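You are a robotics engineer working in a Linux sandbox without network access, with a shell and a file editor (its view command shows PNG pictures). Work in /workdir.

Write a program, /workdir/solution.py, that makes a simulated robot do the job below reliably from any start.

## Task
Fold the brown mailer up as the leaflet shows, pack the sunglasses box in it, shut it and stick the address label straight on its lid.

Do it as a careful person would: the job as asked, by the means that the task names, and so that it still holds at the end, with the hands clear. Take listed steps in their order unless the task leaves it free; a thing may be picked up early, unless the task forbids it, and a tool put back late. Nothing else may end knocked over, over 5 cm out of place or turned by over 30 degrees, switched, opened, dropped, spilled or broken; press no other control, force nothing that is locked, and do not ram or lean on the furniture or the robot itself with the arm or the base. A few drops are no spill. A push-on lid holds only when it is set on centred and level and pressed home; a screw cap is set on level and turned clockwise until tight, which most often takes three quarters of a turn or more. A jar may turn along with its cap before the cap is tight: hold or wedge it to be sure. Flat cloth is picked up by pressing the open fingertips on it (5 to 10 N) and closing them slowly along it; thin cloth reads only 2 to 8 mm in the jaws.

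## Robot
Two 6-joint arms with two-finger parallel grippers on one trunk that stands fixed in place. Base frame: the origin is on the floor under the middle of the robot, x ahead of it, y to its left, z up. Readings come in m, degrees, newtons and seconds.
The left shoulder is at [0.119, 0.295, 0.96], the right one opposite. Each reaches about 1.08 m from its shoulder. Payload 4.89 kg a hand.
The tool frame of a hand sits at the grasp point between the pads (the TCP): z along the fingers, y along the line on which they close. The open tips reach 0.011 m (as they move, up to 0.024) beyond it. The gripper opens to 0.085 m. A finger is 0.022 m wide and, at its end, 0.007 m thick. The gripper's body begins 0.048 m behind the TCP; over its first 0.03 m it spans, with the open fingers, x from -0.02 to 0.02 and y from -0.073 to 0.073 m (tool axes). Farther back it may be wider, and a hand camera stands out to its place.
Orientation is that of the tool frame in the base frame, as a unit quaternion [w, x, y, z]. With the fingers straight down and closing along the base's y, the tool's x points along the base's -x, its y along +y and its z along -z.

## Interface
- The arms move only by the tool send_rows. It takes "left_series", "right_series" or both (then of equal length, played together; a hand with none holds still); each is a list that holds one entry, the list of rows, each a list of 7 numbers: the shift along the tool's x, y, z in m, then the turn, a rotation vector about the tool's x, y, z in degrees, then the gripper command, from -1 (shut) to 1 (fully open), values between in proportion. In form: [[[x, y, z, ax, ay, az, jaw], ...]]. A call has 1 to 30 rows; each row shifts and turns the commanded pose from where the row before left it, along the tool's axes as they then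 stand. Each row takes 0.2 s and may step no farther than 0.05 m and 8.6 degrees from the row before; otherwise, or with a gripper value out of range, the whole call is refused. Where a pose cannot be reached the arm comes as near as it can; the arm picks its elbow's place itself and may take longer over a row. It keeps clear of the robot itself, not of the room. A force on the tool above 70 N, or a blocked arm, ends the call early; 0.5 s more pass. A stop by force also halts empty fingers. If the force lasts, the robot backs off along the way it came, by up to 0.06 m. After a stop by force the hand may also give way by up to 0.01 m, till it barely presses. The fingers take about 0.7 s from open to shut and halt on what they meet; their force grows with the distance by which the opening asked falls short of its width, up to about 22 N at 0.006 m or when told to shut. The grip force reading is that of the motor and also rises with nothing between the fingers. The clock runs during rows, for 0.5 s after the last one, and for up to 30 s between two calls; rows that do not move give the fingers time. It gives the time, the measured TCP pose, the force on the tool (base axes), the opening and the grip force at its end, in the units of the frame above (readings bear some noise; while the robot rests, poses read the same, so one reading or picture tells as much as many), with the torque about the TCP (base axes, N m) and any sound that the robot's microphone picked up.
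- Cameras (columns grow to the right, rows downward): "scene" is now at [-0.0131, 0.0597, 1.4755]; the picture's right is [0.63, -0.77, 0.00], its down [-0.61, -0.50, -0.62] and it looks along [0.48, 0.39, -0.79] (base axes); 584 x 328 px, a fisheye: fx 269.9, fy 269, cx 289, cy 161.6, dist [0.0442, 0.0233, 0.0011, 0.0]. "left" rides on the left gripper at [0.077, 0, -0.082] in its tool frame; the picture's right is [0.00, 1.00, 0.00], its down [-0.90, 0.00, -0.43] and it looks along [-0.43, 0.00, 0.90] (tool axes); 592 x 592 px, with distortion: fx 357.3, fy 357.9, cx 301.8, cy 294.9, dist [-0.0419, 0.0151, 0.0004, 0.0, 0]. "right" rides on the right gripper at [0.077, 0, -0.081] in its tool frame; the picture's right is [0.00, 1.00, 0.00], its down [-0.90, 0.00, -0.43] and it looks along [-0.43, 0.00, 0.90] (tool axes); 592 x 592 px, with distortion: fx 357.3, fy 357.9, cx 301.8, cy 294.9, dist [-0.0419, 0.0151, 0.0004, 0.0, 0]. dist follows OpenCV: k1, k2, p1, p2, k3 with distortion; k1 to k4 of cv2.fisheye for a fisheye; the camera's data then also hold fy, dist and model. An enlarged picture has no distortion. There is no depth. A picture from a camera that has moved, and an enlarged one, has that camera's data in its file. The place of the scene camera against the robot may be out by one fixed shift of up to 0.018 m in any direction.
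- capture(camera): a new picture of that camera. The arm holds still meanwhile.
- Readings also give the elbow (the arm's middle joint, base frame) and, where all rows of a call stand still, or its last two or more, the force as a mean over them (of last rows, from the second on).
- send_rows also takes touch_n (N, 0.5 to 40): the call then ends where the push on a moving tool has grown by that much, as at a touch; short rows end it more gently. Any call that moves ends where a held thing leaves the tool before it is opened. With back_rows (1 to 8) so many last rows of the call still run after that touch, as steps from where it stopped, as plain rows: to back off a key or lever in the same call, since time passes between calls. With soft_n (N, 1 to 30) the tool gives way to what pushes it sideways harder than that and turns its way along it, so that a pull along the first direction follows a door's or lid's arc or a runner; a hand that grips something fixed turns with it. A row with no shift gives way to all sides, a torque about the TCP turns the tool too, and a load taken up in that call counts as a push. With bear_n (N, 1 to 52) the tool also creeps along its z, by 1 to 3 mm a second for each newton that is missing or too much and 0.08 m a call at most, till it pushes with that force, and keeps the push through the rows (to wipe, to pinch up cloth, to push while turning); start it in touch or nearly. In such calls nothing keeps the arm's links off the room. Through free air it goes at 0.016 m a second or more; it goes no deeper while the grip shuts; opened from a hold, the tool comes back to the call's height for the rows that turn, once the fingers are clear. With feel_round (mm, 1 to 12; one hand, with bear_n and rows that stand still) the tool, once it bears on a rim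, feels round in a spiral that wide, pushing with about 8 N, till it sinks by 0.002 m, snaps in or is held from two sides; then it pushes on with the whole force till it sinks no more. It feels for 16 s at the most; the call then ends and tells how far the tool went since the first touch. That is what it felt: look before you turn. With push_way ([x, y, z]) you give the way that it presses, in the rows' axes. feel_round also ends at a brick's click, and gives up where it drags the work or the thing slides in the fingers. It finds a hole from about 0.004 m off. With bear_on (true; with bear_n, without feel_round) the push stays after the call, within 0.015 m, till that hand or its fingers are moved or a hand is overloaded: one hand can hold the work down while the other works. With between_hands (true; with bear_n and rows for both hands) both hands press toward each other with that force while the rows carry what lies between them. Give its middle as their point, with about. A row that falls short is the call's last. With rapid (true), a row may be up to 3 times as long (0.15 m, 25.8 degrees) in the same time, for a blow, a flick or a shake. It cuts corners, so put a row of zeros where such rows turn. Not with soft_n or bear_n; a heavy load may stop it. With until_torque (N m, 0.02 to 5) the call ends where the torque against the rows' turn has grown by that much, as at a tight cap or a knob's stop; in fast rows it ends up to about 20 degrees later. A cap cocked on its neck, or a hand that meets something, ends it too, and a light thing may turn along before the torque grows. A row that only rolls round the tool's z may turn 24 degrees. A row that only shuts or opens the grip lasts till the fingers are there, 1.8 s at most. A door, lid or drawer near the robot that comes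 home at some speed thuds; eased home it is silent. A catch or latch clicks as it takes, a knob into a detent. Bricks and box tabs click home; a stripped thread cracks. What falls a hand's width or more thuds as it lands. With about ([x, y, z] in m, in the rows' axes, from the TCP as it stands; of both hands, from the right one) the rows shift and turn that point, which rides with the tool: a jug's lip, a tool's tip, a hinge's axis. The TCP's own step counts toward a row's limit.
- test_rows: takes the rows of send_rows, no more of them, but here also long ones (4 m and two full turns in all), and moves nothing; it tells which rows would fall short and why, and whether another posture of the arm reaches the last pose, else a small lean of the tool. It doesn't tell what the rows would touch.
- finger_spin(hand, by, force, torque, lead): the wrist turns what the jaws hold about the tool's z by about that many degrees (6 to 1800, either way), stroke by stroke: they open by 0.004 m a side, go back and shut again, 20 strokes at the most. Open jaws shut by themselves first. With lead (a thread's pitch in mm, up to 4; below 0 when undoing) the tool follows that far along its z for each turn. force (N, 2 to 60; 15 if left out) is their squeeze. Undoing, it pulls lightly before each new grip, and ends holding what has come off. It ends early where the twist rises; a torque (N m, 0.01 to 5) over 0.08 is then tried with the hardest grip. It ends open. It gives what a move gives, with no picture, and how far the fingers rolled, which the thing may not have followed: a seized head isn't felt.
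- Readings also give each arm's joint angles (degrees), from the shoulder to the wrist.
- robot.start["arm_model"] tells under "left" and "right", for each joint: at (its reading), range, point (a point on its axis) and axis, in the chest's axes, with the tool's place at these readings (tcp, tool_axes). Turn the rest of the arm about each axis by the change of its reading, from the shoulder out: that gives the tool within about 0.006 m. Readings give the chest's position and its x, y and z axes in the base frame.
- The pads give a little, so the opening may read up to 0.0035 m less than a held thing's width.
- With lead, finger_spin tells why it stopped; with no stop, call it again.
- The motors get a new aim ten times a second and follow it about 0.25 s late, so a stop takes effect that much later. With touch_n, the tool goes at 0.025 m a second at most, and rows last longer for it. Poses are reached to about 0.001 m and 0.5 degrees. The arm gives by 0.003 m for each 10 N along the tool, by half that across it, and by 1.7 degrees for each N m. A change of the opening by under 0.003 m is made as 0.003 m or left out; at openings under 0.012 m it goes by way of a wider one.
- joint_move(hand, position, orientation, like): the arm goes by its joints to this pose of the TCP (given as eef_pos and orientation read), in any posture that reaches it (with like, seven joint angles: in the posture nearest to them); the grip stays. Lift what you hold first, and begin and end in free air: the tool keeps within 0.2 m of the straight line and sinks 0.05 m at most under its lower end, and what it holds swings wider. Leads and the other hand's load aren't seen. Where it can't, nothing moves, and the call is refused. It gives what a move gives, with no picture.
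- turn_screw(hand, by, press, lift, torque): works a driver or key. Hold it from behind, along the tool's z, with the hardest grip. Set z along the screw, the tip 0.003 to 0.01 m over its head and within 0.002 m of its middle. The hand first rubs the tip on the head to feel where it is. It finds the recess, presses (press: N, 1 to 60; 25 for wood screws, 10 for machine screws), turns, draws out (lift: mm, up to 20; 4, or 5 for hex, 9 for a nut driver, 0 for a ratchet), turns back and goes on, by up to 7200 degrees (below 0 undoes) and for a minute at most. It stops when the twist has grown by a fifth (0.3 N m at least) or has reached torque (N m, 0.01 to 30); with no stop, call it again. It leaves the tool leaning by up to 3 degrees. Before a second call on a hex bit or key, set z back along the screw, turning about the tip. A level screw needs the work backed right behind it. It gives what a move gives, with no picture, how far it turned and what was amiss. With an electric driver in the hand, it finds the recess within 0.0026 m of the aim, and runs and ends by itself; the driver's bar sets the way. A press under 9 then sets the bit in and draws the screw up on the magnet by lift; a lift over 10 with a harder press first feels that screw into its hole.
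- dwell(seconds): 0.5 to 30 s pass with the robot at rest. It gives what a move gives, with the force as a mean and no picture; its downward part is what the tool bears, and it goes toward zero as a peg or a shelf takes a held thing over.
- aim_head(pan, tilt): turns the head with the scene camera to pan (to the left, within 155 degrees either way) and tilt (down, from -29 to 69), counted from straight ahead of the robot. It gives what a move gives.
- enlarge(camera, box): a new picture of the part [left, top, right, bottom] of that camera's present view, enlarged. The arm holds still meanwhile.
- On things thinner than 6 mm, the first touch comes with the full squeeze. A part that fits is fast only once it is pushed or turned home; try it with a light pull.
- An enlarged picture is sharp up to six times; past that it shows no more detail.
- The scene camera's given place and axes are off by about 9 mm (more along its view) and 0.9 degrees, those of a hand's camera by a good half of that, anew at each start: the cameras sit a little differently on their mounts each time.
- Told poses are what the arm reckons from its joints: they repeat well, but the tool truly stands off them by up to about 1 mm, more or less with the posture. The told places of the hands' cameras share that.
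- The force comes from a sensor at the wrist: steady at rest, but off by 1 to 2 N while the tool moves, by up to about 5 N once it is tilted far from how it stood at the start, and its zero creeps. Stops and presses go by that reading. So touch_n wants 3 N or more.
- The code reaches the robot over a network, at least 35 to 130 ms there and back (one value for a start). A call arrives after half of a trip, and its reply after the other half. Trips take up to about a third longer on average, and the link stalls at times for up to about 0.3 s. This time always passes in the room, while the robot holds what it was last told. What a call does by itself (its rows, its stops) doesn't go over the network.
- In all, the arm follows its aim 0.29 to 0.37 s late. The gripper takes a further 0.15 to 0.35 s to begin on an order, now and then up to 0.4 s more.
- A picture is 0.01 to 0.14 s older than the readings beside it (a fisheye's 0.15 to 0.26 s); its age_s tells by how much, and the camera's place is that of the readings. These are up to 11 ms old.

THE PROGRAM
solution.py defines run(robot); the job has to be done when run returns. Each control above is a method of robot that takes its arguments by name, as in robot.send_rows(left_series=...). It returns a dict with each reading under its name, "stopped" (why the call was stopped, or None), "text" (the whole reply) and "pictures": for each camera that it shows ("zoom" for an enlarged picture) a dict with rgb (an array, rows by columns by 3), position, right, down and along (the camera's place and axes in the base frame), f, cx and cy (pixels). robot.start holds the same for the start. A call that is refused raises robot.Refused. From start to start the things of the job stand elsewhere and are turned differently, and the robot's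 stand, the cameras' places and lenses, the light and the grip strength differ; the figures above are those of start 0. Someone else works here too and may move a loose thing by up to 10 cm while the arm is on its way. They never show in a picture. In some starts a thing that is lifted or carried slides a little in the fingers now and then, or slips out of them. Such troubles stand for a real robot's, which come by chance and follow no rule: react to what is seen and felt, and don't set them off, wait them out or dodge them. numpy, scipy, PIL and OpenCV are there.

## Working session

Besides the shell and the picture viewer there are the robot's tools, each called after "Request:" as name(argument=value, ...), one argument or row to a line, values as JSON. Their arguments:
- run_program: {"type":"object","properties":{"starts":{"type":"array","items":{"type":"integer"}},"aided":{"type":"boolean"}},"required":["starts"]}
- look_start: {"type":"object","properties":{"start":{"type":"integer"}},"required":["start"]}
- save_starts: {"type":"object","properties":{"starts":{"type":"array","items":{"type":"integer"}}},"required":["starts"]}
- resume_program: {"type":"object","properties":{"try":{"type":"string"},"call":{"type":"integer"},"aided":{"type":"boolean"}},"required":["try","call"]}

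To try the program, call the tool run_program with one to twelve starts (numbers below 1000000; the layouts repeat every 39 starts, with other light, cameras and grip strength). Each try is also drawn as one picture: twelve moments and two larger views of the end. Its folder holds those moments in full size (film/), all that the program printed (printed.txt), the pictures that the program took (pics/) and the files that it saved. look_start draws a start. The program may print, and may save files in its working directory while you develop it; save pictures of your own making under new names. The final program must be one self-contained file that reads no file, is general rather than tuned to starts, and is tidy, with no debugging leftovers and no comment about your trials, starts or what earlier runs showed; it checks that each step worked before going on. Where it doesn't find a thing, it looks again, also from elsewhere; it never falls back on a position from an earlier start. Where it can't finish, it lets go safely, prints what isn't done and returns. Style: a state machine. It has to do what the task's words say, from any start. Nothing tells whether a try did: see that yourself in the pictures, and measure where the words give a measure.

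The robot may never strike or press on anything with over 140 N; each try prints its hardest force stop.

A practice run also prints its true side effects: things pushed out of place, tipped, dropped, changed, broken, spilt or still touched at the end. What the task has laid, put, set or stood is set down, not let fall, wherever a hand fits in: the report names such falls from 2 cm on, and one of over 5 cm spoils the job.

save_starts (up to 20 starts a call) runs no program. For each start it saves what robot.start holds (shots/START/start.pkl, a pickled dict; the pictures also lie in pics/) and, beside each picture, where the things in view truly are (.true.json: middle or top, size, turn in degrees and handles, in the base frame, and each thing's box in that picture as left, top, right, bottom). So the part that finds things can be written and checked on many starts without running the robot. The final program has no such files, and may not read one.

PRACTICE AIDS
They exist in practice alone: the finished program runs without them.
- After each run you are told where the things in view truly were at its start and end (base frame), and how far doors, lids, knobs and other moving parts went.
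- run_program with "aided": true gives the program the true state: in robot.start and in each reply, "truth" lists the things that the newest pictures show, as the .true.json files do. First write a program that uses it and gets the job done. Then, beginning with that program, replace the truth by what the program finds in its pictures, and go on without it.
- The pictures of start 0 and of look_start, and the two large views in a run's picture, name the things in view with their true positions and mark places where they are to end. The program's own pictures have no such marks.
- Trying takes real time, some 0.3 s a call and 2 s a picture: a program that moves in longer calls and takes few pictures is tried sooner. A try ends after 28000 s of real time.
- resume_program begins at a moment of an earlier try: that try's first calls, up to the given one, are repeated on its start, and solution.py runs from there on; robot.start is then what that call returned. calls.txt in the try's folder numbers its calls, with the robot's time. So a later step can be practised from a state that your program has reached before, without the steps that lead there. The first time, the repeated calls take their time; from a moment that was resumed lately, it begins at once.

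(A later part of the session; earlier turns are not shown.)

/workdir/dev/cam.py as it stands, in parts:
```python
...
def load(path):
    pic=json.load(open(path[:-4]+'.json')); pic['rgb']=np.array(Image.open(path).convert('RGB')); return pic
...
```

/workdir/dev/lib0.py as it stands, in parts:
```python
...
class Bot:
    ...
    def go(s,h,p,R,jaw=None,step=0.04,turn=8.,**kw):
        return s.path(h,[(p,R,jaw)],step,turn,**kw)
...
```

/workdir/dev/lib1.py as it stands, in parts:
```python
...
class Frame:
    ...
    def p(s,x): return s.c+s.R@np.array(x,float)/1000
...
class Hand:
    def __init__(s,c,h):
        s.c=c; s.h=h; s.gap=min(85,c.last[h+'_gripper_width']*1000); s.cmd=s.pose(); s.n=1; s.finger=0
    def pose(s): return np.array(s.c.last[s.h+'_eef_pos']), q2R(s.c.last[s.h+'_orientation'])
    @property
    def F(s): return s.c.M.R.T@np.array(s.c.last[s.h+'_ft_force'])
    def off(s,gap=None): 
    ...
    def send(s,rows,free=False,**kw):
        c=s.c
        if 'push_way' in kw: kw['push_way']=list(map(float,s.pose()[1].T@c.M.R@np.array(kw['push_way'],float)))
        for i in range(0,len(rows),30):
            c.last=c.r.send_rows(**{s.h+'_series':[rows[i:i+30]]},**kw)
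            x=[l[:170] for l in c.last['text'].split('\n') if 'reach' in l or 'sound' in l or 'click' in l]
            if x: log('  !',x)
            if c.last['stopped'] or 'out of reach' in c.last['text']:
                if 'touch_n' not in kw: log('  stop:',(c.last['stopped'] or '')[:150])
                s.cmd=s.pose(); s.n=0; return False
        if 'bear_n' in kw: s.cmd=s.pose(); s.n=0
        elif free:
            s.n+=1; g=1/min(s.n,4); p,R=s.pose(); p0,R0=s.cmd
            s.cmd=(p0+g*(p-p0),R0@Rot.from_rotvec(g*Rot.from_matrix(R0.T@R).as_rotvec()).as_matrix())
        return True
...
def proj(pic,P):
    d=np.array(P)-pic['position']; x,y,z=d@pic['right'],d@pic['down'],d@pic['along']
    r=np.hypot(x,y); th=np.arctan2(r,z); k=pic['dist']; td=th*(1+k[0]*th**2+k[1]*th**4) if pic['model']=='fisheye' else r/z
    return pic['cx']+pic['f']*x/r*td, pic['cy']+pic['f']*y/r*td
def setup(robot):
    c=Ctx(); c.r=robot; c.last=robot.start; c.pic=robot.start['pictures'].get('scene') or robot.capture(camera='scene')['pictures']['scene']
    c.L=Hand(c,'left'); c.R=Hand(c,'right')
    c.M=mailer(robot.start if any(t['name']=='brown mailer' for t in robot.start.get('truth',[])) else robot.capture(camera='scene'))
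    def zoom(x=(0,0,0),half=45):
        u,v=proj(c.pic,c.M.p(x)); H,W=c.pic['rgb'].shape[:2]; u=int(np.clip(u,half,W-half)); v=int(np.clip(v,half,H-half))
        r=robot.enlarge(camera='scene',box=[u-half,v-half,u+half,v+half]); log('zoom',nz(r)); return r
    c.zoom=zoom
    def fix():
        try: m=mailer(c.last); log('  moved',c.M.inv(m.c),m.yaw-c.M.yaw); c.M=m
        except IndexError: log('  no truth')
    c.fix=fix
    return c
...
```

```bash
cd /workdir; d=$(ls -d runs/*/|tail -1); cat $d/log.txt
```

```text
touch r [-0.4  0.2  3. ] [ 0.3 -0.1  0.8] gap 85.1 
bear r [-0.4  0.3  2.6] [ 2.8 -4.3 15.3] gap 85.6 
zoom 
  moved [0. 0. 0.] 0.0
turned r [-0.7  0.4  1.1] [ 0.5 -0.  11. ] gap 88.0 
[0.05, -0.01, -0.29]
  moved [0. 0. 0.] 0.0
turned r [-0.3  1.5 -0. ] [ 2.3  0.  12.6] gap 88.0 
[0.09, -0.04, 0.34]
  moved [0. 0. 0.] 0.0
shift r [ -0.3 -17.3   0.6] [ 2.1  4.3 13.1] gap 87.2 
  moved [  0.5 -14.1   0. ] 0.0
  stop: stopped in row 3 (right hand): the held thing left the tool; the commanded pose is now the measured one
  moved [ 0.2 -1.   0. ] 0.0
touch r [-0.3  0.4  3.1] [ 0.4 -0.   0.6] gap 85.1 
bear r [-0.3  0.4  2.9] [ 1.7 -1.6  7.3] gap 85.6 
zoom 
  moved [-0.2  1.   0. ] 0.0
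turned r [-0.5 -0.3  2.9] [ 1.4 -0.8  4.5] gap 85.1 
[0.08, -0.03, -0.13]
  moved [1.  0.2 0. ] 0.0
turned r [-1.5 -0.3  2.8] [ 0.8 -0.4  6.5] gap 85.6 
[0.05, 0.08, 0.21]
  moved [-1.  -0.2  0. ] 0.0
shift r [ -0.1 -20.1   2.8] [0.9 1.9 4.3] gap 86.1 
  moved [ -0.1 -11.2   0. ] 0.0
  moved [ 0.2 -1.   0. ] 0.0
touch r [130.2   0.7   3. ] [-0.  -0.4  1.2] gap 85.1 
bear r [130.2   0.8   2.7] [ 1.2 -2.7 12.1] gap 85.6 
zoom 
  moved [0. 0. 0.] 0.0
turned r [130.1   2.    2. ] [ 1.8  0.5 10.7] gap 86.4 
[0.19, -0.17, -0.28]
  moved [  2.3 -12.8   0. ] 7.0
turned r [128.6  -1.8   0.8] [ 0.7 -2.4 11.1] gap 87.7 
[0.06, 0.12, 0.27]
  moved [-0.1  1.   0. ] 0.0
shift r [128.8 -19.9   1.7] [ 0.8  4.4 11.4] gap 86.7 
  moved [  0.6 -11.    0. ] -1.0
  stop: stopped in row 3 (right hand): the held thing left the tool; the commanded pose is now the measured one
  moved [0. 0. 0.] 0.0
touch r [-0.2 90.7  3.1] [ 0.9 -0.   1.2] gap 85.1 
bear r [-0.1 90.8  2.6] [ 1.8 -4.2 11.4] gap 85.6 
zoom 
  moved [0. 0. 0.] 0.0
turned r [-1.1 92.4  1.8] [-0.9  1.7 10.6] gap 86.7 
[0.44, 0.02, -0.3]
  moved [ 1.1 -0.9  0. ] 1.0
turned r [ 0.4 93.4  0.5] [ 1.5  1.7 10.6] gap 88.0 
[-0.18, 0.01, 0.28]
  moved [0. 0. 0.] 0.0
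shift r [ 0.  74.7  0.2] [ 0.4  5.  10.5] gap 88.0 
  moved [ -1.1 -18.1   0. ] 0.0
  stop: stopped in row 3 (right hand): the held thing left the tool; the commanded pose is now the measured one
  moved [ 0.1 -1.   0. ] 0.0
```

```bash
cd /workdir
cat > dev/lay.py <<'EOF'
import pickle,json,glob,numpy as np
tb=pickle.load(open('/workdir/dev/tb.pkl','rb'))
def things(s):
    T={}
    for f in glob.glob(f'/workdir/shots/{s}/pics/*.true.json'):
        for t in json.load(open(f))['things']: T.setdefault(t['name'],t)
    return T
def tf(s,p):
    o,y=tb[s]; a=np.radians(y); d=np.array(p[:2])-np.array(o[:2]); return np.array([d[0]*np.cos(a)+d[1]*np.sin(a),-d[0]*np.sin(a)+d[1]*np.cos(a)])*1000
if __name__=='__main__':
  for s in sorted(tb):
    T=things(s); y=tb[s][1]; out='%2d %s'%(s,'A' if abs(y+45)<10 else 'B')
    for n in('brown mailer','sunglasses box','address label'):
        if n in T:
            t=T[n]; p=tf(s,t['centre']); r=(t['yaw']-y+180)%360-180; out+=' | %4.0f %4.0f %4.0f'%(*p,r)
            if n[0]=='s': out+=' tmin %3.0f'%(p[0]-77.5*abs(np.cos(np.radians(r)))-27*abs(np.sin(np.radians(r))))
        else: out+=' | -'
    print(out)
EOF
python dev/lay.py
```

```text
 0 A |  221  -18  -52 |  598  -47  -67 tmin 542 |  652   96   -4
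 1 A |  344   -6   58 |  611  -30  -45 tmin 537 |  614  165   37
 2 B |  308  -84    4 |  618   -5   71 tmin 567 |  611  158   17
 4 B |  293  -34   12 |  587 -126  171 tmin 506 |  640   51   -7
 5 A |  274   18  -22 |  629   32   19 tmin 547 |  556  173  -29
 6 A |  275   -6  -19 |  622  -49 -164 tmin 540 |  610   88   35
 7 A |  274  -12  -16 |  655  -39  -57 tmin 591 |  626   98    3
 8 B |  293   14  -10 |  576  -88   23 tmin 494 |  592  123   25
 9 A |  254  -13  -47 |  589   -8  154 tmin 508 |  595  170  -17
10 B |  323  -20   12 |  597   -7   76 tmin 552 |  588  151   34
11 A |  305    8    0 |  626  -36  157 tmin 544 |  550  139   22
12 A |  379   83   82 |  605  -17  -48 tmin 533 |  607  123    0
13 A |  351   -3   39 |  642  -49 -152 tmin 561 |  606  151    5
14 A |  307   -4   15 |  695  -37  -98 tmin 658 |  554  151  -22
15 B |  279   54   36 |  615  -40   73 tmin 567 |  635  154   36
16 A |  332  -18    6 |  633  -36   41 tmin 557 |  536  206  -17
17 A |  342   96   63 |  559  -83   11 tmin 477 |  592   57  -25
19 B |  353   43   61 |  588  -18  -18 tmin 506 |  621  123   11
20 A |  310  -46   14 |  622  -45  -48 tmin 550 |  593  126  -32
21 A |  327  -22  -18 |  617  -47  -46 tmin 544 |  600  188  -32
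22 A |  387   72  100 |  656  -71  -82 tmin 619 |  607  123    0
23 B |  292   33   28 |  626  -65  145 tmin 547 |  597  193   -9
24 A |  308  -51   -4 |  636  -81 -165 tmin 555 |  657  105   17
25 B |  291  -13   10 |  585  -60 -156 tmin 503 |  603  152  -17
26 A |  281  -39  -18 |  637  -42   76 tmin 592 |  598  176  -17
27 A |  373  -47   19 |  643  -96  -15 tmin 562 |  531  182   32
28 B |  358  -16   31 |  626  -27  -42 tmin 550 |  657  117    2
29 B |  326   83   61 |  603  -13  -49 tmin 532 |  627  161   -3
30 B |  322  -26   10 |  619  -31  126 tmin 552 |  626  131  -19
31 B |  276    5   10 |  625  -72  -35 tmin 546 |  607  139   -7
32 A |  281   -6   -8 |  626  -74   30 tmin 546 |  627  138   18
33 A |  274  -70    2 |  643   33  -89 tmin 615 |  530  100   -4
34 A |  322  -42   28 |  626  -22 -140 tmin 549 |  557  122  -25
35 A |  274  -74   -6 |  630  -50   86 tmin 598 |  576  151   17
36 A |  338   72   82 |  619  -42  116 tmin 561 |  576  159   12
37 A |  326  -25   10 |  598  -51 -101 tmin 557 |  546  105    1
38 A |  326    9   26 |  624  -18   57 tmin 559 |  569  176  -11
```

```bash
cd /workdir; python - <<'EOF'
import pickle
s=pickle.load(open('shots/8/start.pkl','rb'))
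for h in('left','right'): print(s['arm_model'][h]['range'])
EOF
cat > dev/lib2.py <<'EOF'
import numpy as np
from scipy.spatial.transform import Rotation as Rot
np.set_printoptions(precision=1, suppress=True, linewidth=200)
LOG=open('log.txt','w')
def log(*a): print(*a,file=LOG,flush=True)
def sind(a): return np.sin(np.radians(a))
def cosd(a): return np.cos(np.radians(a))
def wrap(a): return (a+180)%360-180
def Rz(d): return Rot.from_euler('z',d,degrees=True).as_matrix()
def heading(a): return np.array([cosd(a),sind(a),0.])
UP=np.array([0,0,1.])
def tipz(gap): return -32.6+np.sqrt(57.2**2-(gap/2-5.5)**2)
class Frame:
    def __init__(s,c,yaw): s.c=np.array([c[0],c[1],740.]); s.yaw=yaw; s.R=Rz(yaw)
    def out(s,x): return s.c+np.asarray(x,float)@s.R.T
    def into(s,p): return (np.asarray(p,float)-s.c)@s.R
def attitude(cam,lean=0,toward=0): return np.array([cam,lean*cosd(toward),lean*sind(toward)],float)
def axes(att): return Rot.from_rotvec([-att[2],att[1],0],degrees=True).as_matrix()@Rz(att[0]+180)@np.diag([-1.,1,-1])
def att_of(R,near):
    w=-R[:,2]; h=np.hypot(w[0],w[1]); l=np.degrees(np.arctan2(h,w[2]))*w[:2]/max(h,1e-9)
    x=Rot.from_rotvec([l[1],-l[0],0],degrees=True).as_matrix()@R[:,0]
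    return np.array([near+wrap(np.degrees(np.arctan2(x[1],x[0]))-near),*l])
class Hand:
    def __init__(s,c,h):
        s.c=c; s.h=h; s.side=-1 if h=='left' else 1; s.base=np.array([60.,-420.*s.side,740]); s.gap=min(85,s.width); s.finger=0
        s.att=np.array([0.,0,0]); s.sync(); s.n=1
        q=c.last[h+'_joint angles']; s.att[0]+=360*round((180+(q[0]-q[6])*(1 if h=='right' else -1)*ROLL-s.att[0])/360)
    @property
    def width(s): return s.c.last[s.h+'_gripper_width']*1000
    def pose(s):
        q=s.c.last[s.h+'_orientation']; return np.array(s.c.last[s.h+'_eef_pos'])*1000,Rot.from_quat([*q[1:],q[0]]).as_matrix()
    def sync(s,g=1):
        p,R=s.pose(); a=att_of(R,s.att[0]); s.p=p if g==1 else s.p+g*(p-s.p); s.att=s.att+g*(a-s.att); s.n=0 if g==1 else s.n
    @property
    def F(s): return np.array(s.c.last[s.h+'_ft_force'])@s.c.M.R
    def off(s): return np.array([0,s.finger*s.gap/2,tipz(s.gap)])
    def tip(s): p,R=s.pose(); return s.c.M.into(p+R@s.off())
    def jaw(s): return float(np.clip(s.gap/42.5-1,-1,1))
    def world(s,att):
        M=s.c.M; mid=s.mid(); return np.array([mid+wrap(att[0]+M.yaw-mid),*(M.R[:2,:2]@att[1:])])
    def mid(s): return 180.+s.c.M.yaw+90
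    def rows(s,wps,step,turn):
        out=[]
        for w in wps:
            w=(*w,None,None); a0,g0=s.att,s.gap; R0=axes(a0)
            a1=a0 if w[1] is None else s.world(w[1]); g1=g0 if w[2] is None else w[2]
            if abs(wrap(a1[0]-a0[0]))<25: a1=np.array([a0[0]+wrap(a1[0]-a0[0]),*a1[1:]])
            t0=s.p+R0@s.off(); t1=s.c.M.out(w[0])
            n=max(1,int(np.ceil(max(np.linalg.norm(t1-t0)/step,(abs(a1[0]-a0[0])+np.linalg.norm(a1[1:]-a0[1:]))/turn))))
            for k in np.arange(1,n+1)/n:
                s.gap=g0+(g1-g0)*k; s.att=a0+(a1-a0)*k; R=axes(s.att); p=t0+(t1-t0)*k-R@s.off()
                out.append([*map(float,(p-s.p)@R0/1000),*map(float,Rot.from_matrix(R0.T@R).as_rotvec(degrees=True)),s.jaw()]); s.p,R0=p,R
        return out
    def send(s,rows,free=False,**kw):
        c=s.c
        if 'push_way' in kw: kw['push_way']=list(map(float,s.pose()[1].T@c.M.R@np.array(kw['push_way'],float)))
        for i in range(0,len(rows),30):
            c.last=c.r.send_rows(**{s.h+'_series':[rows[i:i+30]]},**kw); c.n+=1
            x=[l[:150] for l in c.last['text'].split('\n') if 'reach' in l or 'sound' in l or 'click' in l or 'heard' in l]
            if x: log('  !',c.n,x)
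            if c.last['stopped'] or 'out of reach' in c.last['text']:
                if 'touch_n' not in kw and 'held thing' not in (c.last['stopped'] or ''): log('  stop:',c.n,(c.last['stopped'] or '')[:150])
                s.sync(); return False
        if 'bear_n' in kw: s.sync()
        elif free: s.n+=1; s.sync(1/min(s.n,4)-1e-9)
        return True
    def path(s,wps,step=35,turn=8.,rest=0,**kw):
        rows=s.rows(wps,step,turn); return s.send(rows+[[0,0,0,0,0,0,s.jaw()]]*rest,**kw)
    def to(s,p,att=None,gap=None,**kw): return s.path([(p,att,gap)],**kw)
    def fly(s,*wps,**kw):
        if not s.path(wps,free=True,rest=1,**kw) and 'held thing' in (s.c.last['stopped'] or ''): s.path(wps,free=True,rest=1,**kw)
    def air(s,p,att=None,gap=None,**kw): s.fly((p,att,gap),**kw)
    def still(s,n=3,gap=None,**kw):
        if gap is not None: s.gap=gap
        return s.send([[0,0,0,0,0,0,s.jaw()]]*n,**kw)
    def rep(s,x=''): log(s.c.n,x,s.h[0],s.tip(),s.F,'g%.0f'%s.width,nz(s.c.last))
    def back(s,att): return -axes(att)[:,2]
    def use(s,att,d): s.finger=np.sign(axes(att)[:,1]@np.array(d,float))
    def pin(s,u,v,att,n=30,high=150):
        s.finger=0; p=np.array([u,v,3.]); b=s.back(att)
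        s.fly((p+b*high/b[2],att,0),(p+b*25,)); s.to(p-UP*8,step=4,touch_n=5)
        s.still(8,bear_n=n,bear_on=True,push_way=-UP)
    def draw(s,high=150):
        b=-s.pose()[1][:,2]@s.c.M.R; t=s.tip(); s.fly((t+UP*12,),(t+UP*12+b*max(0,high-t[2])/b[2],))
    def park(s):
        M=s.c.M; d=M.c-s.base; a=np.degrees(np.arctan2(d[1],d[0]))-25*s.side; s.finger=0
        t=s.tip(); s.fly((np.r_[t[:2],max(t[2],260)],),(M.into(s.base+heading(a)*450+UP*300),attitude(270)))
ROLL=1
SHORT={'front':'f','back':'b','left':'l','right':'r','wall':'w','ear':'e','outer':'o','inner':'i','top':'t','tuck':'tuck','flap':''}
def nz(r): return ' '.join('%s=%.0f'%(''.join(SHORT.get(x,x) for x in k.split()),v) for k,v in sorted((t['name'][13:],t['now']) for t in r.get('truth',[]) if 'now' in t) if abs(v)>0.5)
def thing(r,name):
    for t in r.get('truth',[]):
        if t['name']==name: return Frame(np.array(t['centre'])*1000,t['yaw'])
def proj(pic,P):
    d=np.array(P)/1000-pic['position']; x,y,z=d@pic['right'],d@pic['down'],d@pic['along']
    r=np.hypot(x,y); th=np.arctan2(r,z); k=pic['dist']; td=th*(1+k[0]*th**2+k[1]*th**4)
    return pic['cx']+pic['f']*x/r*td, pic['cy']+pic['f']*y/r*td
class Ctx:
    def __init__(c,robot):
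        c.r=robot; c.last=robot.start; c.n=0; r=robot.capture(camera='scene'); c.n+=1; c.pic=r['pictures']['scene']
        c.M=thing(r,'brown mailer') or thing(robot.start,'brown mailer'); c.L=Hand(c,'left'); c.R=Hand(c,'right')
        c.N,c.Fa=sorted((c.L,c.R),key=lambda h:np.linalg.norm(h.base-c.M.c)); c.hand={-1:c.L,1:c.R}
    def zoom(c,x=(0,0,0),half=45):
        u,v=proj(c.pic,c.M.out(x)); H,W=c.pic['rgb'].shape[:2]; u=int(np.clip(u,half,W-half)); v=int(np.clip(v,half,H-half))
        r=c.r.enlarge(camera='scene',box=[u-half,v-half,u+half,v+half]); c.n+=1; c.fix(r); log(c.n,'zoom',nz(r)); return r
    def fix(c,r=None):
        m=thing(r or c.last,'brown mailer')
        if m is None: return log('  no truth')
        if np.linalg.norm(m.c-c.M.c)>1.5 or m.yaw!=c.M.yaw: log('  moved',c.M.into(m.c)[:2],m.yaw-c.M.yaw)
        c.M=m
def sweep(hinge,out,inn,r,angles,att):
    """fingertip centres that hold a flap (along out at 0 deg, along inn at 90) at these angles"""
    W=[]
    for k,a in enumerate(angles):
        A=att(a) if callable(att) else att; R=axes(A); e=out*cosd(a)+inn*sind(a); n=inn*cosd(a)-out*sind(a)
        W.append((hinge+e*r-n*(1.5+11*abs(R[:,0]@n)+7*abs(R[:,1]@n)),A))
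    return W
U,V=np.eye(3)[:2]
EOF
python - <<'EOF'
import pickle,numpy as np
tb=pickle.load(open('/workdir/dev/tb.pkl','rb'))
import sys; sys.path.insert(0,'/workdir/dev')
from lay import things
o={}
for s in (2,8,19,35,22,9,11):
    o[s]=(things(s)['brown mailer']['centre'][:2],[round(float(x)*1000) for x in tb[s][0][:2]],float(tb[s][1]))
open('/workdir/dev/tbl.py','w').write('TB=%r\n'%list(o.values()))
print(o)
for s in (2,8,35):
    d=pickle.load(open(f'/workdir/shots/{s}/start.pkl','rb')); print(d['left_joint angles'],d['right_joint angles'])
EOF
grep -h "joint angles" runs/014_start8/calls.txt | head -3; head -c 1200 runs/014_start8/calls.txt
```

```text
[[-170.0, 170.0], [-95.0, 112.0], [0.0, 0.0], [2.0, 164.0], [-66.0, 273.0], [-170.0, 170.0], [-175.0, 175.0]]
[[-170.0, 170.0], [-95.0, 112.0], [0.0, 0.0], [2.0, 164.0], [-66.0, 273.0], [-170.0, 170.0], [-175.0, 175.0]]
{2: ([0.529, -0.215], [613, 93], -90.0), 8: ([0.677, -0.15], [663, 143], -90.0), 19: ([0.706, -0.21], [663, 143], -90.0), 35: ([0.616, 0.289], [474, 535], -45.0), 22: ([0.728, 0.382], [403, 605], -45.0), 9: ([0.644, 0.346], [474, 535], -45.0), 11: ([0.731, 0.36], [509, 570], -45.0)}
[31.9, 25.3, 0.0, 71.6, 96.9, 90.0, 31.9] [-26.0, -20.6, 0.0, 127.5, 106.9, 90.0, -26.1]
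[24.5, 29.5, 0.0, 76.7, 106.3, 90.0, 24.5] [-12.3, -19.8, 0.0, 114.8, 95.1, 90.0, -12.3]
[-18.6, -2.3, 0.0, 112.1, 109.8, 89.9, -18.7] [17.9, 14.6, 0.0, 85.7, 100.3, 90.0, 18.0]
1 2.1 s send_rows
2 5.3 s send_rows
3 6.8 s send_rows
4 8.4 s send_rows
5 10.0 s send_rows
6 10.1 s enlarge
7 12.2 s send_rows
8 14.2 s send_rows
9 15.9 s send_rows
10 16.8 s send_rows
11 18.1 s send_rows
12 19.5 s send_rows
13 21.1 s send_rows
14 22.7 s send_rows
15 22.8 s enlarge
16 24.9 s send_rows
17 26.9 s send_rows
18 28.6 s send_rows
19 30.0 s send_rows
20 31.7 s send_rows
21 33.1 s send_rows
22 34.7 s send_rows
23 36.3 s send_rows
24 36.4 s enlarge
25 38.4 s send_rows
26 40.5 s send_rows
27 42.3 s send_rows
28 43.2 s send_rows
29 46.3 s send_rows
30 47.8 s send_rows
31 49.4 s send_rows
32 51.0 s send_rows
33 51.0 s enlarge
34 53.1 s send_rows
35 55.2 s send_rows
36 57.1 s send_rows
37 58.0 s send_rows
```

```bash
cd /workdir; python - <<'EOF'
s=open('dev/lib2.py').read()
s=s.replace("""s.att=np.array([0.,0,0]); s.sync(); s.n=1
        q=c.last[h+'_joint angles']; s.att[0]+=360*round((180+(q[0]-q[6])*(1 if h=='right' else -1)*ROLL-s.att[0])/360)""","s.att=np.array([s.mid(),0,0]); s.sync(); s.n=1")
s=s.replace("def mid(s): return 180.+s.c.M.yaw+90","def mid(s): d=s.c.M.c-s.base; return 180+np.degrees(np.arctan2(d[1],d[0]))-12*s.side")
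s=s.replace("ROLL=1\n","").replace("            if abs(wrap(a1[0]-a0[0]))<25: a1=np.array([a0[0]+wrap(a1[0]-a0[0]),*a1[1:]])\n","")
open('dev/lib2.py','w').write(s)
EOF
cat > dev/steps.py <<'EOF'
def table(c):
    for xy,o,yaw in TB:
        if np.linalg.norm(np.array(xy)*1000-c.M.c[:2])<3:
            T=Frame(o,yaw); return Frame(T.out((277,-132,0)),yaw)
def drag(c,H,shift):
    att=attitude(270+wrap(c.G.yaw-c.M.yaw)); p=np.array([0,35,3.]); H.finger=0
    H.fly((np.r_[H.tip()[:2],max(H.tip()[2],150)],),(p+UP*150,att,0),(p+UP*20,)); H.to(p-UP*8,step=4,touch_n=5)
    H.still(4,bear_n=15); t=H.tip(); H.to(t+shift,step=8,bear_n=15); H.rep('drag'); H.draw(100)
def turn(c,H,a):
    s=np.sign(a); piv=np.array([0,-25,0.]); p=np.array([s*(83+11),256,0.5]); H.finger=0; cam=0 if s>0 else 180
    if abs(wrap(cam+c.M.yaw-H.mid()))>110: cam+=180
    H.fly((np.r_[H.tip()[:2],max(H.tip()[2],100)],),(p+(s*15,0,100),attitude(cam),0),(p+(s*15,0,12),))
    H.path([(p+(s*15,0,0),),(p,)]+[(piv+Rz(b)@(p-piv),attitude(cam+b)) for b in np.linspace(0,a,12)[1:]],step=8); H.rep('turn')
    t=H.tip(); H.fly((t+Rz(a)@(s*6,0,0),),(t+Rz(a)@(s*6,0,100),))
def align(c):
    H=c.N
    for i in range(10):
        a=wrap(c.G.yaw-c.M.yaw); d=c.M.into(c.G.c); log('off',d,a)
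        if abs(a)>1.5: turn(c,H,np.clip(a,-35,35))
        elif np.linalg.norm(d)>4: drag(c,H,d)
        else: return
        H.park(); c.zoom()
def back1(c):
    P,W=c.Fa,c.N; s=W.side
    P.pin(0,25,attitude(270,30,270-45*s))
    att=attitude(90-90*s,5,90); W.use(att,V); u=30*s
    W.fly(((u,296+10,150),att,85),((u,296+10,10),)); W.to((u,306,-6),step=3,touch_n=4); z=W.tip()[2]; W.rep('table')
    W.air((u,306,z+6)); W.to((u,304,z+0.3),step=3); W.still(8,bear_n=7,push_way=-V); W.rep('edge'); t=W.tip()
    W.path([(t-V*237*(1-cosd(a))+UP*237*sind(a),) for a in np.linspace(0,25,13)[1:]],bear_n=7,push_way=-V*cosd(12)-UP*sind(12)); W.rep('pried')
    t0=t; t=W.tip()
    W.path([(t+(-V*237*(cosd(25)-cosd(a))+UP*237*(sind(a)-sind(25))),) for a in np.linspace(25,50,9)[1:]],bear_n=6,push_way=-V*cosd(37)-UP*sind(37)); W.rep('pried')
    t=W.tip(); W.fly((t+V*25+UP*25,)); c.zoom((0,120,30),55)
def back2(c,top=138,n=3):
    P,W=c.Fa,c.N; s=W.side
    P.draw(); P.pin(-s*185,0,attitude(270,20,270-70*s))
    h=np.array([30*s,59,1.5]); W.finger=0; att=lambda a: attitude(90-90*s,np.interp(a,(20,110),(30,0)),90)
    w=sweep(h,V,UP,215,np.linspace(8,top,20),att)
    W.fly((w[0][0]+(0,45,120),w[0][1],0),(w[0][0]+(0,45,0),),w[0])
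    W.path(w,step=20,rest=2); W.rep('over'); c.zoom((0,40,60),55)
    for i in range(n-1):
        W.path(sweep(h,V,UP,215,np.r_[np.linspace(top,100,6),np.linspace(100,top,6)],att),step=20,rest=2); W.rep('over')
    W.fly(*sweep(h,V,UP,215,np.linspace(top,60,10),att),step=25); W.air(W.tip()+(0,15,100)); W.park(); P.draw(); P.park(); c.zoom((0,40,60),55)
def front(c,top=135,n=3):
    P,W=c.N,c.Fa; s=P.side
    P.pin(s*45,12,attitude(270,30,90-90*s))
    h=np.array([-s*40,-59,1.5]); att=attitude(90,45,270) if 0 else attitude(270,45,270); W.finger=0
    w=sweep(h,-V,UP,45,np.linspace(-30,top,18),att)
    W.fly((w[0][0]+(0,-60,200),att,0),(w[0][0]+(0,-50,0),),w[0])
    W.path(w,step=10,rest=2); W.rep('over')
    for i in range(n-1):
        W.path(sweep(h,-V,UP,45,np.r_[np.linspace(top,90,6),np.linspace(90,top,6)],att),step=10,rest=2); W.rep('over')
    W.fly(*sweep(h,-V,UP,45,np.linspace(top,50,8),att),step=15); W.air(W.tip()+(0,-40,100)); W.park(); c.zoom((0,0,40),45)
EOF
cat dev/lib2.py dev/tbl.py dev/steps.py > solution.py; cat >> solution.py <<'EOF'
def run(robot):
    c=Ctx(robot); c.G=table(c); c.Fa.park(); align(c); log('ALIGNED',c.n)
    back1(c); log('BACK1',c.n); back2(c); log('BACK2',c.n); front(c); log('FRONT',c.n)
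EOF
```

```text
(no output)
```

Request:
run_program(
  starts=[2],
  aided=true,
)

```text
start 2: the program ran to its end; ended at 168 s after 67 calls; force stops 0; side effects: po mailer is still touched; picture: runs/015_start2/film.png
truly, at the start (base frame, m): brown mailer middle [0.529, -0.215, 0.741], turned -86.0 degrees; sunglasses box middle [0.608, -0.525, 0.758], turned -19.0 degrees; brown mailer inside top [0.533, -0.215, 0.743], turned -86.0 degrees; address label middle [0.771, -0.518, 0.815], turned -73.0 degrees; brown mailer right front ear middle [0.448, -0.341, 0.741], turned to -0.0 degrees (shut 90.0, open 0.0); brown mailer right inner wall middle [0.542, -0.414, 0.741], turned to 0.0 degrees (shut 90.0, open 0.0); brown mailer right wall top middle [0.539, -0.38, 0.741], turned to 0.0 degrees (shut 90.0, open 0.0); brown mailer right outer wall middle [0.537, -0.345, 0.741], turned to -0.0 degrees (shut 90.0, open 0.0); brown mailer left wall top middle [0.519, -0.05, 0.741], turned to 0.0 degrees (shut 90.0, open 0.0); brown mailer left inner wall middle [0.517, -0.016, 0.741], turned to 0.0 degrees (shut 90.0, open 0.0); brown mailer left outer wall middle [0.521, -0.085, 0.741], turned to -0.0 degrees (shut 90.0, open 0.0); brown mailer left back ear middle [0.611, -0.089, 0.741], turned to 0.0 degrees (shut 90.0, open 0.0); ear grip middle [0.613, 0.093, 0.764], turned -90.0 degrees; brow pad middle [0.543, 0.093, 0.754], turned -90.0 degrees; brown mailer left front ear middle [0.433, -0.1, 0.741], turned to -0.0 degrees (shut 90.0, open 0.0); side shield middle [0.686, 0.093, 0.772], turned -90.0 degrees
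truly, at the end (base frame, m): brown mailer middle [0.488, -0.184, 0.741], turned -91.0 degrees; brown mailer inside top [0.492, -0.184, 0.743], turned -91.0 degrees; address label middle [0.771, -0.518, 0.815], turned -73.0 degrees; brown mailer right outer wall middle [0.484, -0.314, 0.742], turned to 0.0 degrees (shut 90.0, open 0.0); brown mailer right front ear middle [0.417, -0.304, 0.77], turned to 0.0 degrees (shut 90.0, open 0.0); brown mailer right back ear middle [0.574, -0.308, 0.742], turned to 0.0 degrees (shut 90.0, open 0.0); brown mailer front wall middle [0.42, -0.183, 0.771], turned to 73.2 degrees (shut 90.0, open 0.0); brown mailer back wall middle [0.578, -0.187, 0.742], turned to 0.0 degrees (shut 90.0, open 0.0); brown mailer right wall top middle [0.483, -0.349, 0.742], turned to -0.0 degrees (shut 90.0, open 0.0); brown mailer right inner wall middle [0.482, -0.383, 0.742], turned to -0.0 degrees (shut 90.0, open 0.0); brown mailer right lid wing middle [0.665, -0.299, 0.742], turned to -0.0 degrees (shut 90.0, open 0.0); brown mailer lid middle [0.667, -0.189, 0.742], turned to 0.1 degrees (shut 90.0, open 0.0); brown mailer left outer wall middle [0.491, -0.054, 0.742], turned to 0.0 degrees (shut 90.0, open 0.0); brown mailer left front ear middle [0.423, -0.061, 0.77], turned to 0.0 degrees (shut 90.0, open 0.0); brown mailer left back ear middle [0.58, -0.065, 0.742], turned to 0.0 degrees (shut 90.0, open 0.0); brown mailer left wall top middle [0.492, -0.019, 0.742], turned to -0.3 degrees (shut 90.0, open 0.0)
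truly, parts that move: brown mailer right front ear turns from 90 (shut) to 0 (open) degrees: -0 at the start, -0 to -0 on the way, 0 at the end; brown mailer right inner wall turns from 90 (shut) to 0 (open) degrees: 0 at the start, 0 to 0 on the way, -0 at the end; brown mailer right wall top turns from 90 (shut) to 0 (open) degrees: 0 at the start, 0 to 0 on the way, -0 at the end; brown mailer right outer wall turns from 90 (shut) to 0 (open) degrees: -0 at the start, -0 to -0 on the way, 0 at the end; brown mailer left wall top turns from 90 (shut) to 0 (open) degrees: 0 at the start, -0.3 to 0 on the way, -0.3 at the end; brown mailer left inner wall turns from 90 (shut) to 0 (open) degrees: 0 at the start, 0 to 0.4 on the way, 0.3 at the end; brown mailer left outer wall turns from 90 (shut) to 0 (open) degrees: -0 at the start, -0 to -0 on the way, 0 at the end; brown mailer left back ear turns from 90 (shut) to 0 (open) degrees: 0 at the start, 0 to 0 on the way, 0 at the end
```

```bash
cd /workdir; d=$(ls -d runs/*/|tail -1); cat $d/log.txt
```

```text
off [-34.3 -45.7   0. ] -4.0
4 turn r [-73.3 262.4   0.8] [-0.4 -0.9  0. ] g0 
  moved [ 4.  -0.3] -4.0
7 zoom 
off [-35. -48.   0.] 0.0
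11 drag r [-33.8  -9.9   2.3] [ 4.5  4.1 15.4] g0 
  moved [-28. -36.] 0.0
14 zoom 
off [ -7. -12.   0.] 0.0
18 drag r [-5.6 25.1  2.5] [ 2.7  2.8 13.9] g0 
  moved [-5. -8.] 0.0
21 zoom 
off [-2. -4.  0.] 0.0
25 drag r [-1.7 34.2  2.4] [ 2.9  2.6 12. ] g0 
28 zoom 
off [-1. -3.  0.] 0.0
ALIGNED 28
33 table r [ 29.4 306.2   0.1] [ 0.9 -1.1  1.8] g86 
36 edge r [ 29.6 293.5   0.6] [-0.4  7.7 -0.7] g85 
37 pried r [ 29.9 267.9 100. ] [ 0.3  0.3 -0.3] g85 
38 pried r [ 30.  189.7 169.6] [-0.1  0.  -0.1] g85 
40 zoom 
BACK1 40
  ! 45 ['right hand out of reach, approached as far as the arm can: row 5 (row 5: joint 3 at its end (1 is at the shoulder); short by 0.008 m and 1.0 degrees)']
  stop: 45 
47 over r [ 28.2 -96.2 149.9] [0.6 0.1 0.3] g0 
48 zoom 
49 over r [ 28.1 -97.1 149.9] [-0.2  0.   0. ] g0 
50 over r [ 28.5 -96.8 149.6] [0.2 0.1 0.2] g0 
56 zoom 
BACK2 56
61 over l [-39.1 -27.8  36.7] [-1.6 -3.   2. ] g0 fw=129
62 over l [-39.3 -28.3  35.9] [-2.2 -1.6  2.6] g0 fw=130
63 over l [-39.5 -28.1  35.8] [-0.3 -2.7  1.3] g0 fw=130
  moved [0. 4.] -1.0
67 zoom fw=73
FRONT 67
```

```bash
cd /workdir; cat dev/lib2.py dev/tbl.py dev/steps.py > solution.py; cat >> solution.py <<'EOF'
def run(robot):
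    c=Ctx(robot); W=c.R; s=1; att=attitude(0,5,90); W.use(att,V); u=30
    r=c.zoom((0,200,0),30); log([t['name'][13:] for t in r['truth']])
    for k in range(3):
        W.air((u,306,6)); W.to((u,304,0.4),step=3); W.to((u,285,0.4),step=3,touch_n=4); W.rep('edge'); t=W.tip()
        if k==0:
            W.still(8,bear_n=7,push_way=-V); W.rep('bear'); t=W.tip()
            for a in (1,2,4,7,11,16):
                p=W.tip(); W.to(np.r_[p[0],p[1]-0.3,237*sind(a)],step=4,bear_n=7,push_way=-V); W.rep(a)
        else:
            for a in (0,1,2,4,7,11,16,22):
                r=237-k*1.0-a*0.15; W.to(t-V*(237-r*cosd(a))+UP*r*sind(a),step=4); W.rep(a)
        W.air(W.tip()+V*40); W.rep('let go')
        if nz(c.last): break
EOF
```

```text
(no output)
```

Request:
resume_program(
  try="runs/015_start2",
  call=34,
  aided=true,
)

```text
start 2: the program ran to its end; ended at 91 s after 13 calls; force stops 0; side effects: po mailer is still touched; picture: runs/016_start2/film.png
truly, at the start (base frame, m): brown mailer middle [0.529, -0.215, 0.741], turned -86.0 degrees; sunglasses box middle [0.608, -0.525, 0.758], turned -19.0 degrees; brown mailer inside top [0.533, -0.215, 0.743], turned -86.0 degrees; address label middle [0.771, -0.518, 0.815], turned -73.0 degrees; brown mailer right front ear middle [0.448, -0.341, 0.741], turned to -0.0 degrees (shut 90.0, open 0.0); brown mailer right inner wall middle [0.542, -0.414, 0.741], turned to 0.0 degrees (shut 90.0, open 0.0); brown mailer right wall top middle [0.539, -0.38, 0.741], turned to 0.0 degrees (shut 90.0, open 0.0); brown mailer right outer wall middle [0.537, -0.345, 0.741], turned to -0.0 degrees (shut 90.0, open 0.0); brown mailer left wall top middle [0.519, -0.05, 0.741], turned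 to 0.0 degrees (shut 90.0, open 0.0); brown mailer left inner wall middle [0.517, -0.016, 0.741], turned to 0.0 degrees (shut 90.0, open 0.0); brown mailer left outer wall middle [0.521, -0.085, 0.741], turned to -0.0 degrees (shut 90.0, open 0.0); brown mailer left back ear middle [0.611, -0.089, 0.741], turned to 0.0 degrees (shut 90.0, open 0.0); ear grip middle [0.613, 0.093, 0.764], turned -90.0 degrees; brow pad middle [0.543, 0.093, 0.754], turned -90.0 degrees; brown mailer left front ear middle [0.433, -0.1, 0.741], turned to -0.0 degrees (shut 90.0, open 0.0); side shield middle [0.686, 0.093, 0.772], turned -90.0 degrees
truly, at the end (base frame, m): brown mailer middle [0.485, -0.185, 0.741], turned -90.0 degrees; brown mailer inside top [0.489, -0.185, 0.743], turned -90.0 degrees; brown mailer back wall middle [0.575, -0.186, 0.742], turned to 0.4 degrees (shut 90.0, open 0.0); brown mailer tuck flap middle [0.749, -0.187, 0.742], turned to 0.8 degrees (shut 90.0, open 0.0); brown mailer front wall middle [0.394, -0.185, 0.742], turned to 0.0 degrees (shut 90.0, open 0.0); brown mailer left outer wall middle [0.485, -0.055, 0.742], turned to 0.0 degrees (shut 90.0, open 0.0); brown mailer lid middle [0.664, -0.186, 0.742], turned to -0.7 degrees (shut 90.0, open 0.0); brown mailer left back ear middle [0.575, -0.065, 0.742], turned to 0.0 degrees (shut 90.0, open 0.0); brown mailer right outer wall middle [0.484, -0.315, 0.742], turned to 0.0 degrees (shut 90.0, open 0.0); brown mailer left front ear middle [0.396, -0.064, 0.742], turned to 0.0 degrees (shut 90.0, open 0.0); brown mailer right lid wing middle [0.664, -0.297, 0.742], turned to -0.0 degrees (shut 90.0, open 0.0); brown mailer left wall top middle [0.486, -0.021, 0.742], turned to -0.0 degrees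 (shut 90.0, open 0.0); brown mailer right back ear middle [0.573, -0.307, 0.742], turned to 0.0 degrees (shut 90.0, open 0.0); brown mailer right front ear middle [0.395, -0.306, 0.742], turned to 0.0 degrees (shut 90.0, open 0.0); brown mailer right wall top middle [0.484, -0.35, 0.742], turned to -0.0 degrees (shut 90.0, open 0.0); brown mailer left lid wing middle [0.665, -0.076, 0.742], turned to -0.0 degrees (shut 90.0, open 0.0)
truly, parts that move: brown mailer right front ear turns from 90 (shut) to 0 (open) degrees: -0 at the start, -0 to -0 on the way, 0 at the end; brown mailer right inner wall turns from 90 (shut) to 0 (open) degrees: 0 at the start, 0 to 0 on the way, -0 at the end; brown mailer right wall top turns from 90 (shut) to 0 (open) degrees: 0 at the start, 0 to 0 on the way, -0 at the end; brown mailer right outer wall turns from 90 (shut) to 0 (open) degrees: -0 at the start, -0 to -0 on the way, 0 at the end; brown mailer left wall top turns from 90 (shut) to 0 (open) degrees: 0 at the start, 0 to 0 on the way, -0 at the end; brown mailer left inner wall turns from 90 (shut) to 0 (open) degrees: 0 at the start, 0 to 0 on the way, -0 at the end; brown mailer left outer wall turns from 90 (shut) to 0 (open) degrees: -0 at the start, -0 to -0 on the way, 0 at the end; brown mailer left back ear turns from 90 (shut) to 0 (open) degrees: 0 at the start, 0 to 0 on the way, 0 at the end
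```

```bash
cd /workdir; d=$(ls -d runs/*/|tail -1); cat $d/log.txt
```

```text
2 zoom 
['', 'x', 'inside', '', 'tuck flap', 'back wall', 'lid', 'front wall', 'right lid wing', 'left outer wall', 'left back ear', 'right outer wall', 'left front ear', 'left wall top', 'right back ear', 'left lid wing']
5 edge r [ 30.2 292.6   1. ] [-0.2  0.4 -0.2] g85 
6 bear r [ 30.1 292.2   1.9] [ 0.1  7.1 -0.8] g85 
7 1 r [ 30.2 292.1   4.3] [ 0.2  7.4 -1. ] g86 lid=1
8 2 r [ 30.2 292.3   8.1] [ 0.3  6.8 -0.5] g86 bw=1 lid=1
9 4 r [ 30.2 291.8  16.2] [ 0.6  6.4 -0.2] g86 bw=2 lid=3 tuck=1
10 7 r [ 30.1 290.1  29. ] [-0.6  3.9 -0.5] g85 bw=4 lid=4 tuck=1
11 11 r [ 30.1 287.6  45.1] [ 1.   2.2 -0.8] g85 bw=6 lid=6 tuck=2
12 16 r [ 30.2 283.1  64.7] [ 0.5 -0.3 -0.6] g85 lid=-1 tuck=1
13 let go r [ 29.5 322.7  64.9] [ 0.1 -0.6 -0.6] g85 lid=-1 tuck=1
```

```bash
cd /workdir
python - <<'EOF'
s=open('/workdir/dev/steps.py').read()
a=s.index('def back1'); 
s=s[:a]+'''def back1(c,top=75):
    P,W=c.Fa,c.N; s=W.side; P.finger=W.finger=0
    h=np.array([30*s,59,1.5]); att=attitude(90-90*s,30,90) if 0 else attitude(270,28,90)
    pa=attitude(270,30,270-45*s); p=np.array([-25*s,-85,3.])
    W.fly(((30*s,330,200),att,0),((30*s,335,12),))
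    P.fly((p+P.back(pa)*150,pa,0),(p+UP*15,)); P.to(p-UP*8,step=4,rest=2); P.rep('seesaw'); c.zoom((0,120,30),55)
    W.to((30*s,272,10),step=12); W.rep('under'); P.air(p+UP*30,step=6)
    P.pin(0,25,pa,high=60); c.zoom((0,120,30),55)
    W.path(sweep(h,V,UP,212,np.linspace(6,top,14),lambda a: attitude(270,np.interp(a,(10,60),(28,15)),90)),step=15,rest=2); W.rep('up')
    W.fly(*sweep(h,V,UP,212,np.linspace(top,25,8),attitude(270,15,90)),step=25); W.air(W.tip()+(0,45,0)); c.zoom((0,120,30),55)
def back2(c,top=140,n=3):
    P,W=c.Fa,c.N; s=W.side
    P.draw(); P.pin(-s*185,0,attitude(270,20,270-70*s))
    h=np.array([30*s,59,1.5]); W.finger=0; att=lambda a: attitude(270,np.interp(a,(60,110),(15,0)),90)
    W.path(sweep(h,V,UP,212,np.linspace(25,top,20),att),step=20,rest=2); W.rep('over'); c.zoom((0,40,60),55)
    for i in range(n-1):
        W.path(sweep(h,V,UP,212,np.r_[np.linspace(top,100,6),np.linspace(100,top,6)],att),step=20,rest=2); W.rep('over')
    W.fly(*sweep(h,V,UP,212,np.linspace(top,60,10),att),step=25); W.air(W.tip()+(0,15,100)); W.park(); P.draw(); c.zoom((0,40,60),55)
def front(c,top=139,n=3):
    P,W=c.N,c.Fa; s=P.side; W.finger=0; att=attitude(90,45,270) if 0 else attitude(270,45,270)
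    h=np.array([-s*40,-59,1.5]); w=sweep(h,-V,UP,45,np.linspace(-42,top,18),att)
    W.air(w[0][0]+(0,-80,200),att,0)
    P.pin(s*45,12,attitude(270,30,90-90*s)); c.fix()
    W.fly((w[0][0]+(0,-50,0),),w[0]); W.rep('under'); c.fix()
    W.path(w,step=10,rest=2); W.rep('over')
    for i in range(n-1):
        W.path(sweep(h,-V,UP,45,np.r_[np.linspace(top,90,6),np.linspace(90,top,6)],att),step=10,rest=2); W.rep('over')
    W.fly(*sweep(h,-V,UP,45,np.linspace(top,50,8),att),step=15); W.air(W.tip()+(0,-40,100)); c.zoom((0,0,40),45)
def ear(c,s,f,wall=75,top=155,n=1):
    W=c.hand[s]; W.finger=0; w=V*f*cosd(wall)+UP*sind(wall); inn=-V*f*sind(wall)+UP*cosd(wall); h=np.array([s*95,f*59,1.5])+w*20; o=90-90*s
    if f<0: att=lambda a: attitude(o-s*10,30,o-s*10)
    else: att=lambda a: attitude(o-s*np.interp(a,(40,140),(0,45)),np.interp(a,(40,140),(36,30)),o-s*np.interp(a,(40,140),(0,45)))
    w=sweep(h,s*U,inn,42,np.linspace(-22,top,16),att); b=W.back(w[0][1])
    W.fly((w[0][0]+b*160,w[0][1],0),w[0]); W.rep('at ear')
    W.path(w[:8],step=10); W.rep('half')
    W.path(w[8:],step=10,rest=2); W.rep('ear')
    W.fly(*sweep(h,s*U,inn,42,np.linspace(top,60,8),att),step=15); W.draw(); W.rep('free')
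'''
s=s.replace("H.to(t+shift,step=8,bear_n=15)","H.to(t+shift*(1.2+4/np.linalg.norm(shift)),step=8,bear_n=15)").replace("np.linalg.norm(d)>4","np.linalg.norm(d)>6")
open('/workdir/dev/steps.py','w').write(s)
EOF
cat > dev/go.sh <<'EOF'
#!/bin/bash
# usage: dev/go.sh 'body of run()'
cd /workdir; cat dev/lib2.py dev/tbl.py dev/steps.py > solution.py; printf 'def run(robot):\n    c=Ctx(robot)\n%s\n' "$(echo "$1" | sed 's/^/    /')" >> solution.py; python -m py_compile solution.py; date
EOF
cat > dev/lg.sh <<'EOF'
#!/bin/bash
cd /workdir; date; d=$(ls -d runs/*/|tail -1); echo $d; cat $d/log.txt; grep -A12 Traceback $d/printed.txt
EOF
chmod +x dev/*.sh
dev/go.sh "back1(c); log('BACK1',c.n); back2(c); log('BACK2',c.n); front(c); log('FRONT',c.n)
c.zoom((-90,0,30),30); ear(c,-1,-1); ear(c,-1,1); c.zoom((-90,0,30),25); log('EARS',c.n)"
```

```text
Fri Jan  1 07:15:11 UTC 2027
```

Request:
resume_program(
  try="runs/015_start2",
  call=28,
  aided=true,
)

```text
start 2: the program ran to its end; ended at 196 s after 52 calls; force stops 0; side effects: po mailer is still touched; picture: runs/017_start2/film.png
truly, at the start (base frame, m): brown mailer middle [0.529, -0.215, 0.741], turned -86.0 degrees; sunglasses box middle [0.608, -0.525, 0.758], turned -19.0 degrees; brown mailer inside top [0.533, -0.215, 0.743], turned -86.0 degrees; address label middle [0.771, -0.518, 0.815], turned -73.0 degrees; brown mailer right front ear middle [0.448, -0.341, 0.741], turned to -0.0 degrees (shut 90.0, open 0.0); brown mailer right inner wall middle [0.542, -0.414, 0.741], turned to 0.0 degrees (shut 90.0, open 0.0); brown mailer right wall top middle [0.539, -0.38, 0.741], turned to 0.0 degrees (shut 90.0, open 0.0); brown mailer right outer wall middle [0.537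, -0.345, 0.741], turned to -0.0 degrees (shut 90.0, open 0.0); brown mailer left wall top middle [0.519, -0.05, 0.741], turned to 0.0 degrees (shut 90.0, open 0.0); brown mailer left inner wall middle [0.517, -0.016, 0.741], turned to 0.0 degrees (shut 90.0, open 0.0); brown mailer left outer wall middle [0.521, -0.085, 0.741], turned to -0.0 degrees (shut 90.0, open 0.0); brown mailer left back ear middle [0.611, -0.089, 0.741], turned to 0.0 degrees (shut 90.0, open 0.0); ear grip middle [0.613, 0.093, 0.764], turned -90.0 degrees; brow pad middle [0.543, 0.093, 0.754], turned -90.0 degrees; brown mailer left front ear middle [0.433, -0.1, 0.741], turned to -0.0 degrees (shut 90.0, open 0.0); side shield middle [0.686, 0.093, 0.772], turned -90.0 degrees
truly, at the end (base frame, m): brown mailer middle [0.519, -0.199, 0.741], turned -108.0 degrees; brown mailer inside top [0.523, -0.2, 0.743], turned -108.0 degrees; address label middle [0.771, -0.518, 0.815], turned -73.0 degrees; brown mailer right outer wall middle [0.479, -0.323, 0.742], turned to 0.0 degrees (shut 90.0, open 0.0); brown mailer front wall middle [0.437, -0.172, 0.756], turned to 27.7 degrees (shut 90.0, open 0.0); brown mailer right front ear middle [0.4, -0.288, 0.756], turned to 0.0 degrees (shut 90.0, open 0.0); brown mailer back wall middle [0.605, -0.227, 0.741], turned to -0.0 degrees (shut 90.0, open 0.0); brown mailer right wall top middle [0.468, -0.356, 0.742], turned to -0.0 degrees (shut 90.0, open 0.0); brown mailer right back ear middle [0.567, -0.342, 0.742], turned to 0.1 degrees (shut 90.0, open 0.0); brown mailer right inner wall middle [0.458, -0.388, 0.742], turned to -0.0 degrees (shut 90.0, open 0.0); ear grip middle [0.613, 0.093, 0.764], turned -90.0 degrees; brown mailer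 left inner wall middle [0.58, -0.009, 0.742], turned to 0.3 degrees (shut 90.0, open 0.0); brown mailer left outer wall middle [0.559, -0.075, 0.742], turned to 0.1 degrees (shut 90.0, open 0.0); brown mailer left wall top middle [0.57, -0.042, 0.742], turned to -0.2 degrees (shut 90.0, open 0.0); side shield middle [0.686, 0.093, 0.772], turned -90.0 degrees; brown mailer lid middle [0.69, -0.254, 0.742], turned to 0.0 degrees (shut 90.0, open 0.0)
truly, parts that move: brown mailer right front ear turns from 90 (shut) to 0 (open) degrees: -0 at the start, -0 to -0 on the way, 0 at the end; brown mailer right inner wall turns from 90 (shut) to 0 (open) degrees: 0 at the start, 0 to 0 on the way, -0 at the end; brown mailer right wall top turns from 90 (shut) to 0 (open) degrees: 0 at the start, 0 to 0 on the way, -0 at the end; brown mailer right outer wall turns from 90 (shut) to 0 (open) degrees: -0 at the start, -0 to 0.1 on the way, 0 at the end; brown mailer left wall top turns from 90 (shut) to 0 (open) degrees: 0 at the start, -0.3 to 0 on the way, -0.2 at the end; brown mailer left inner wall turns from 90 (shut) to 0 (open) degrees: 0 at the start, 0 to 0.4 on the way, 0.3 at the end; brown mailer left outer wall turns from 90 (shut) to 0 (open) degrees: -0 at the start, -0 to 0.1 on the way, 0.1 at the end; brown mailer left back ear turns from 90 (shut) to 0 (open) degrees: 0 at the start, 0 to 0 on the way, 0 at the end
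```

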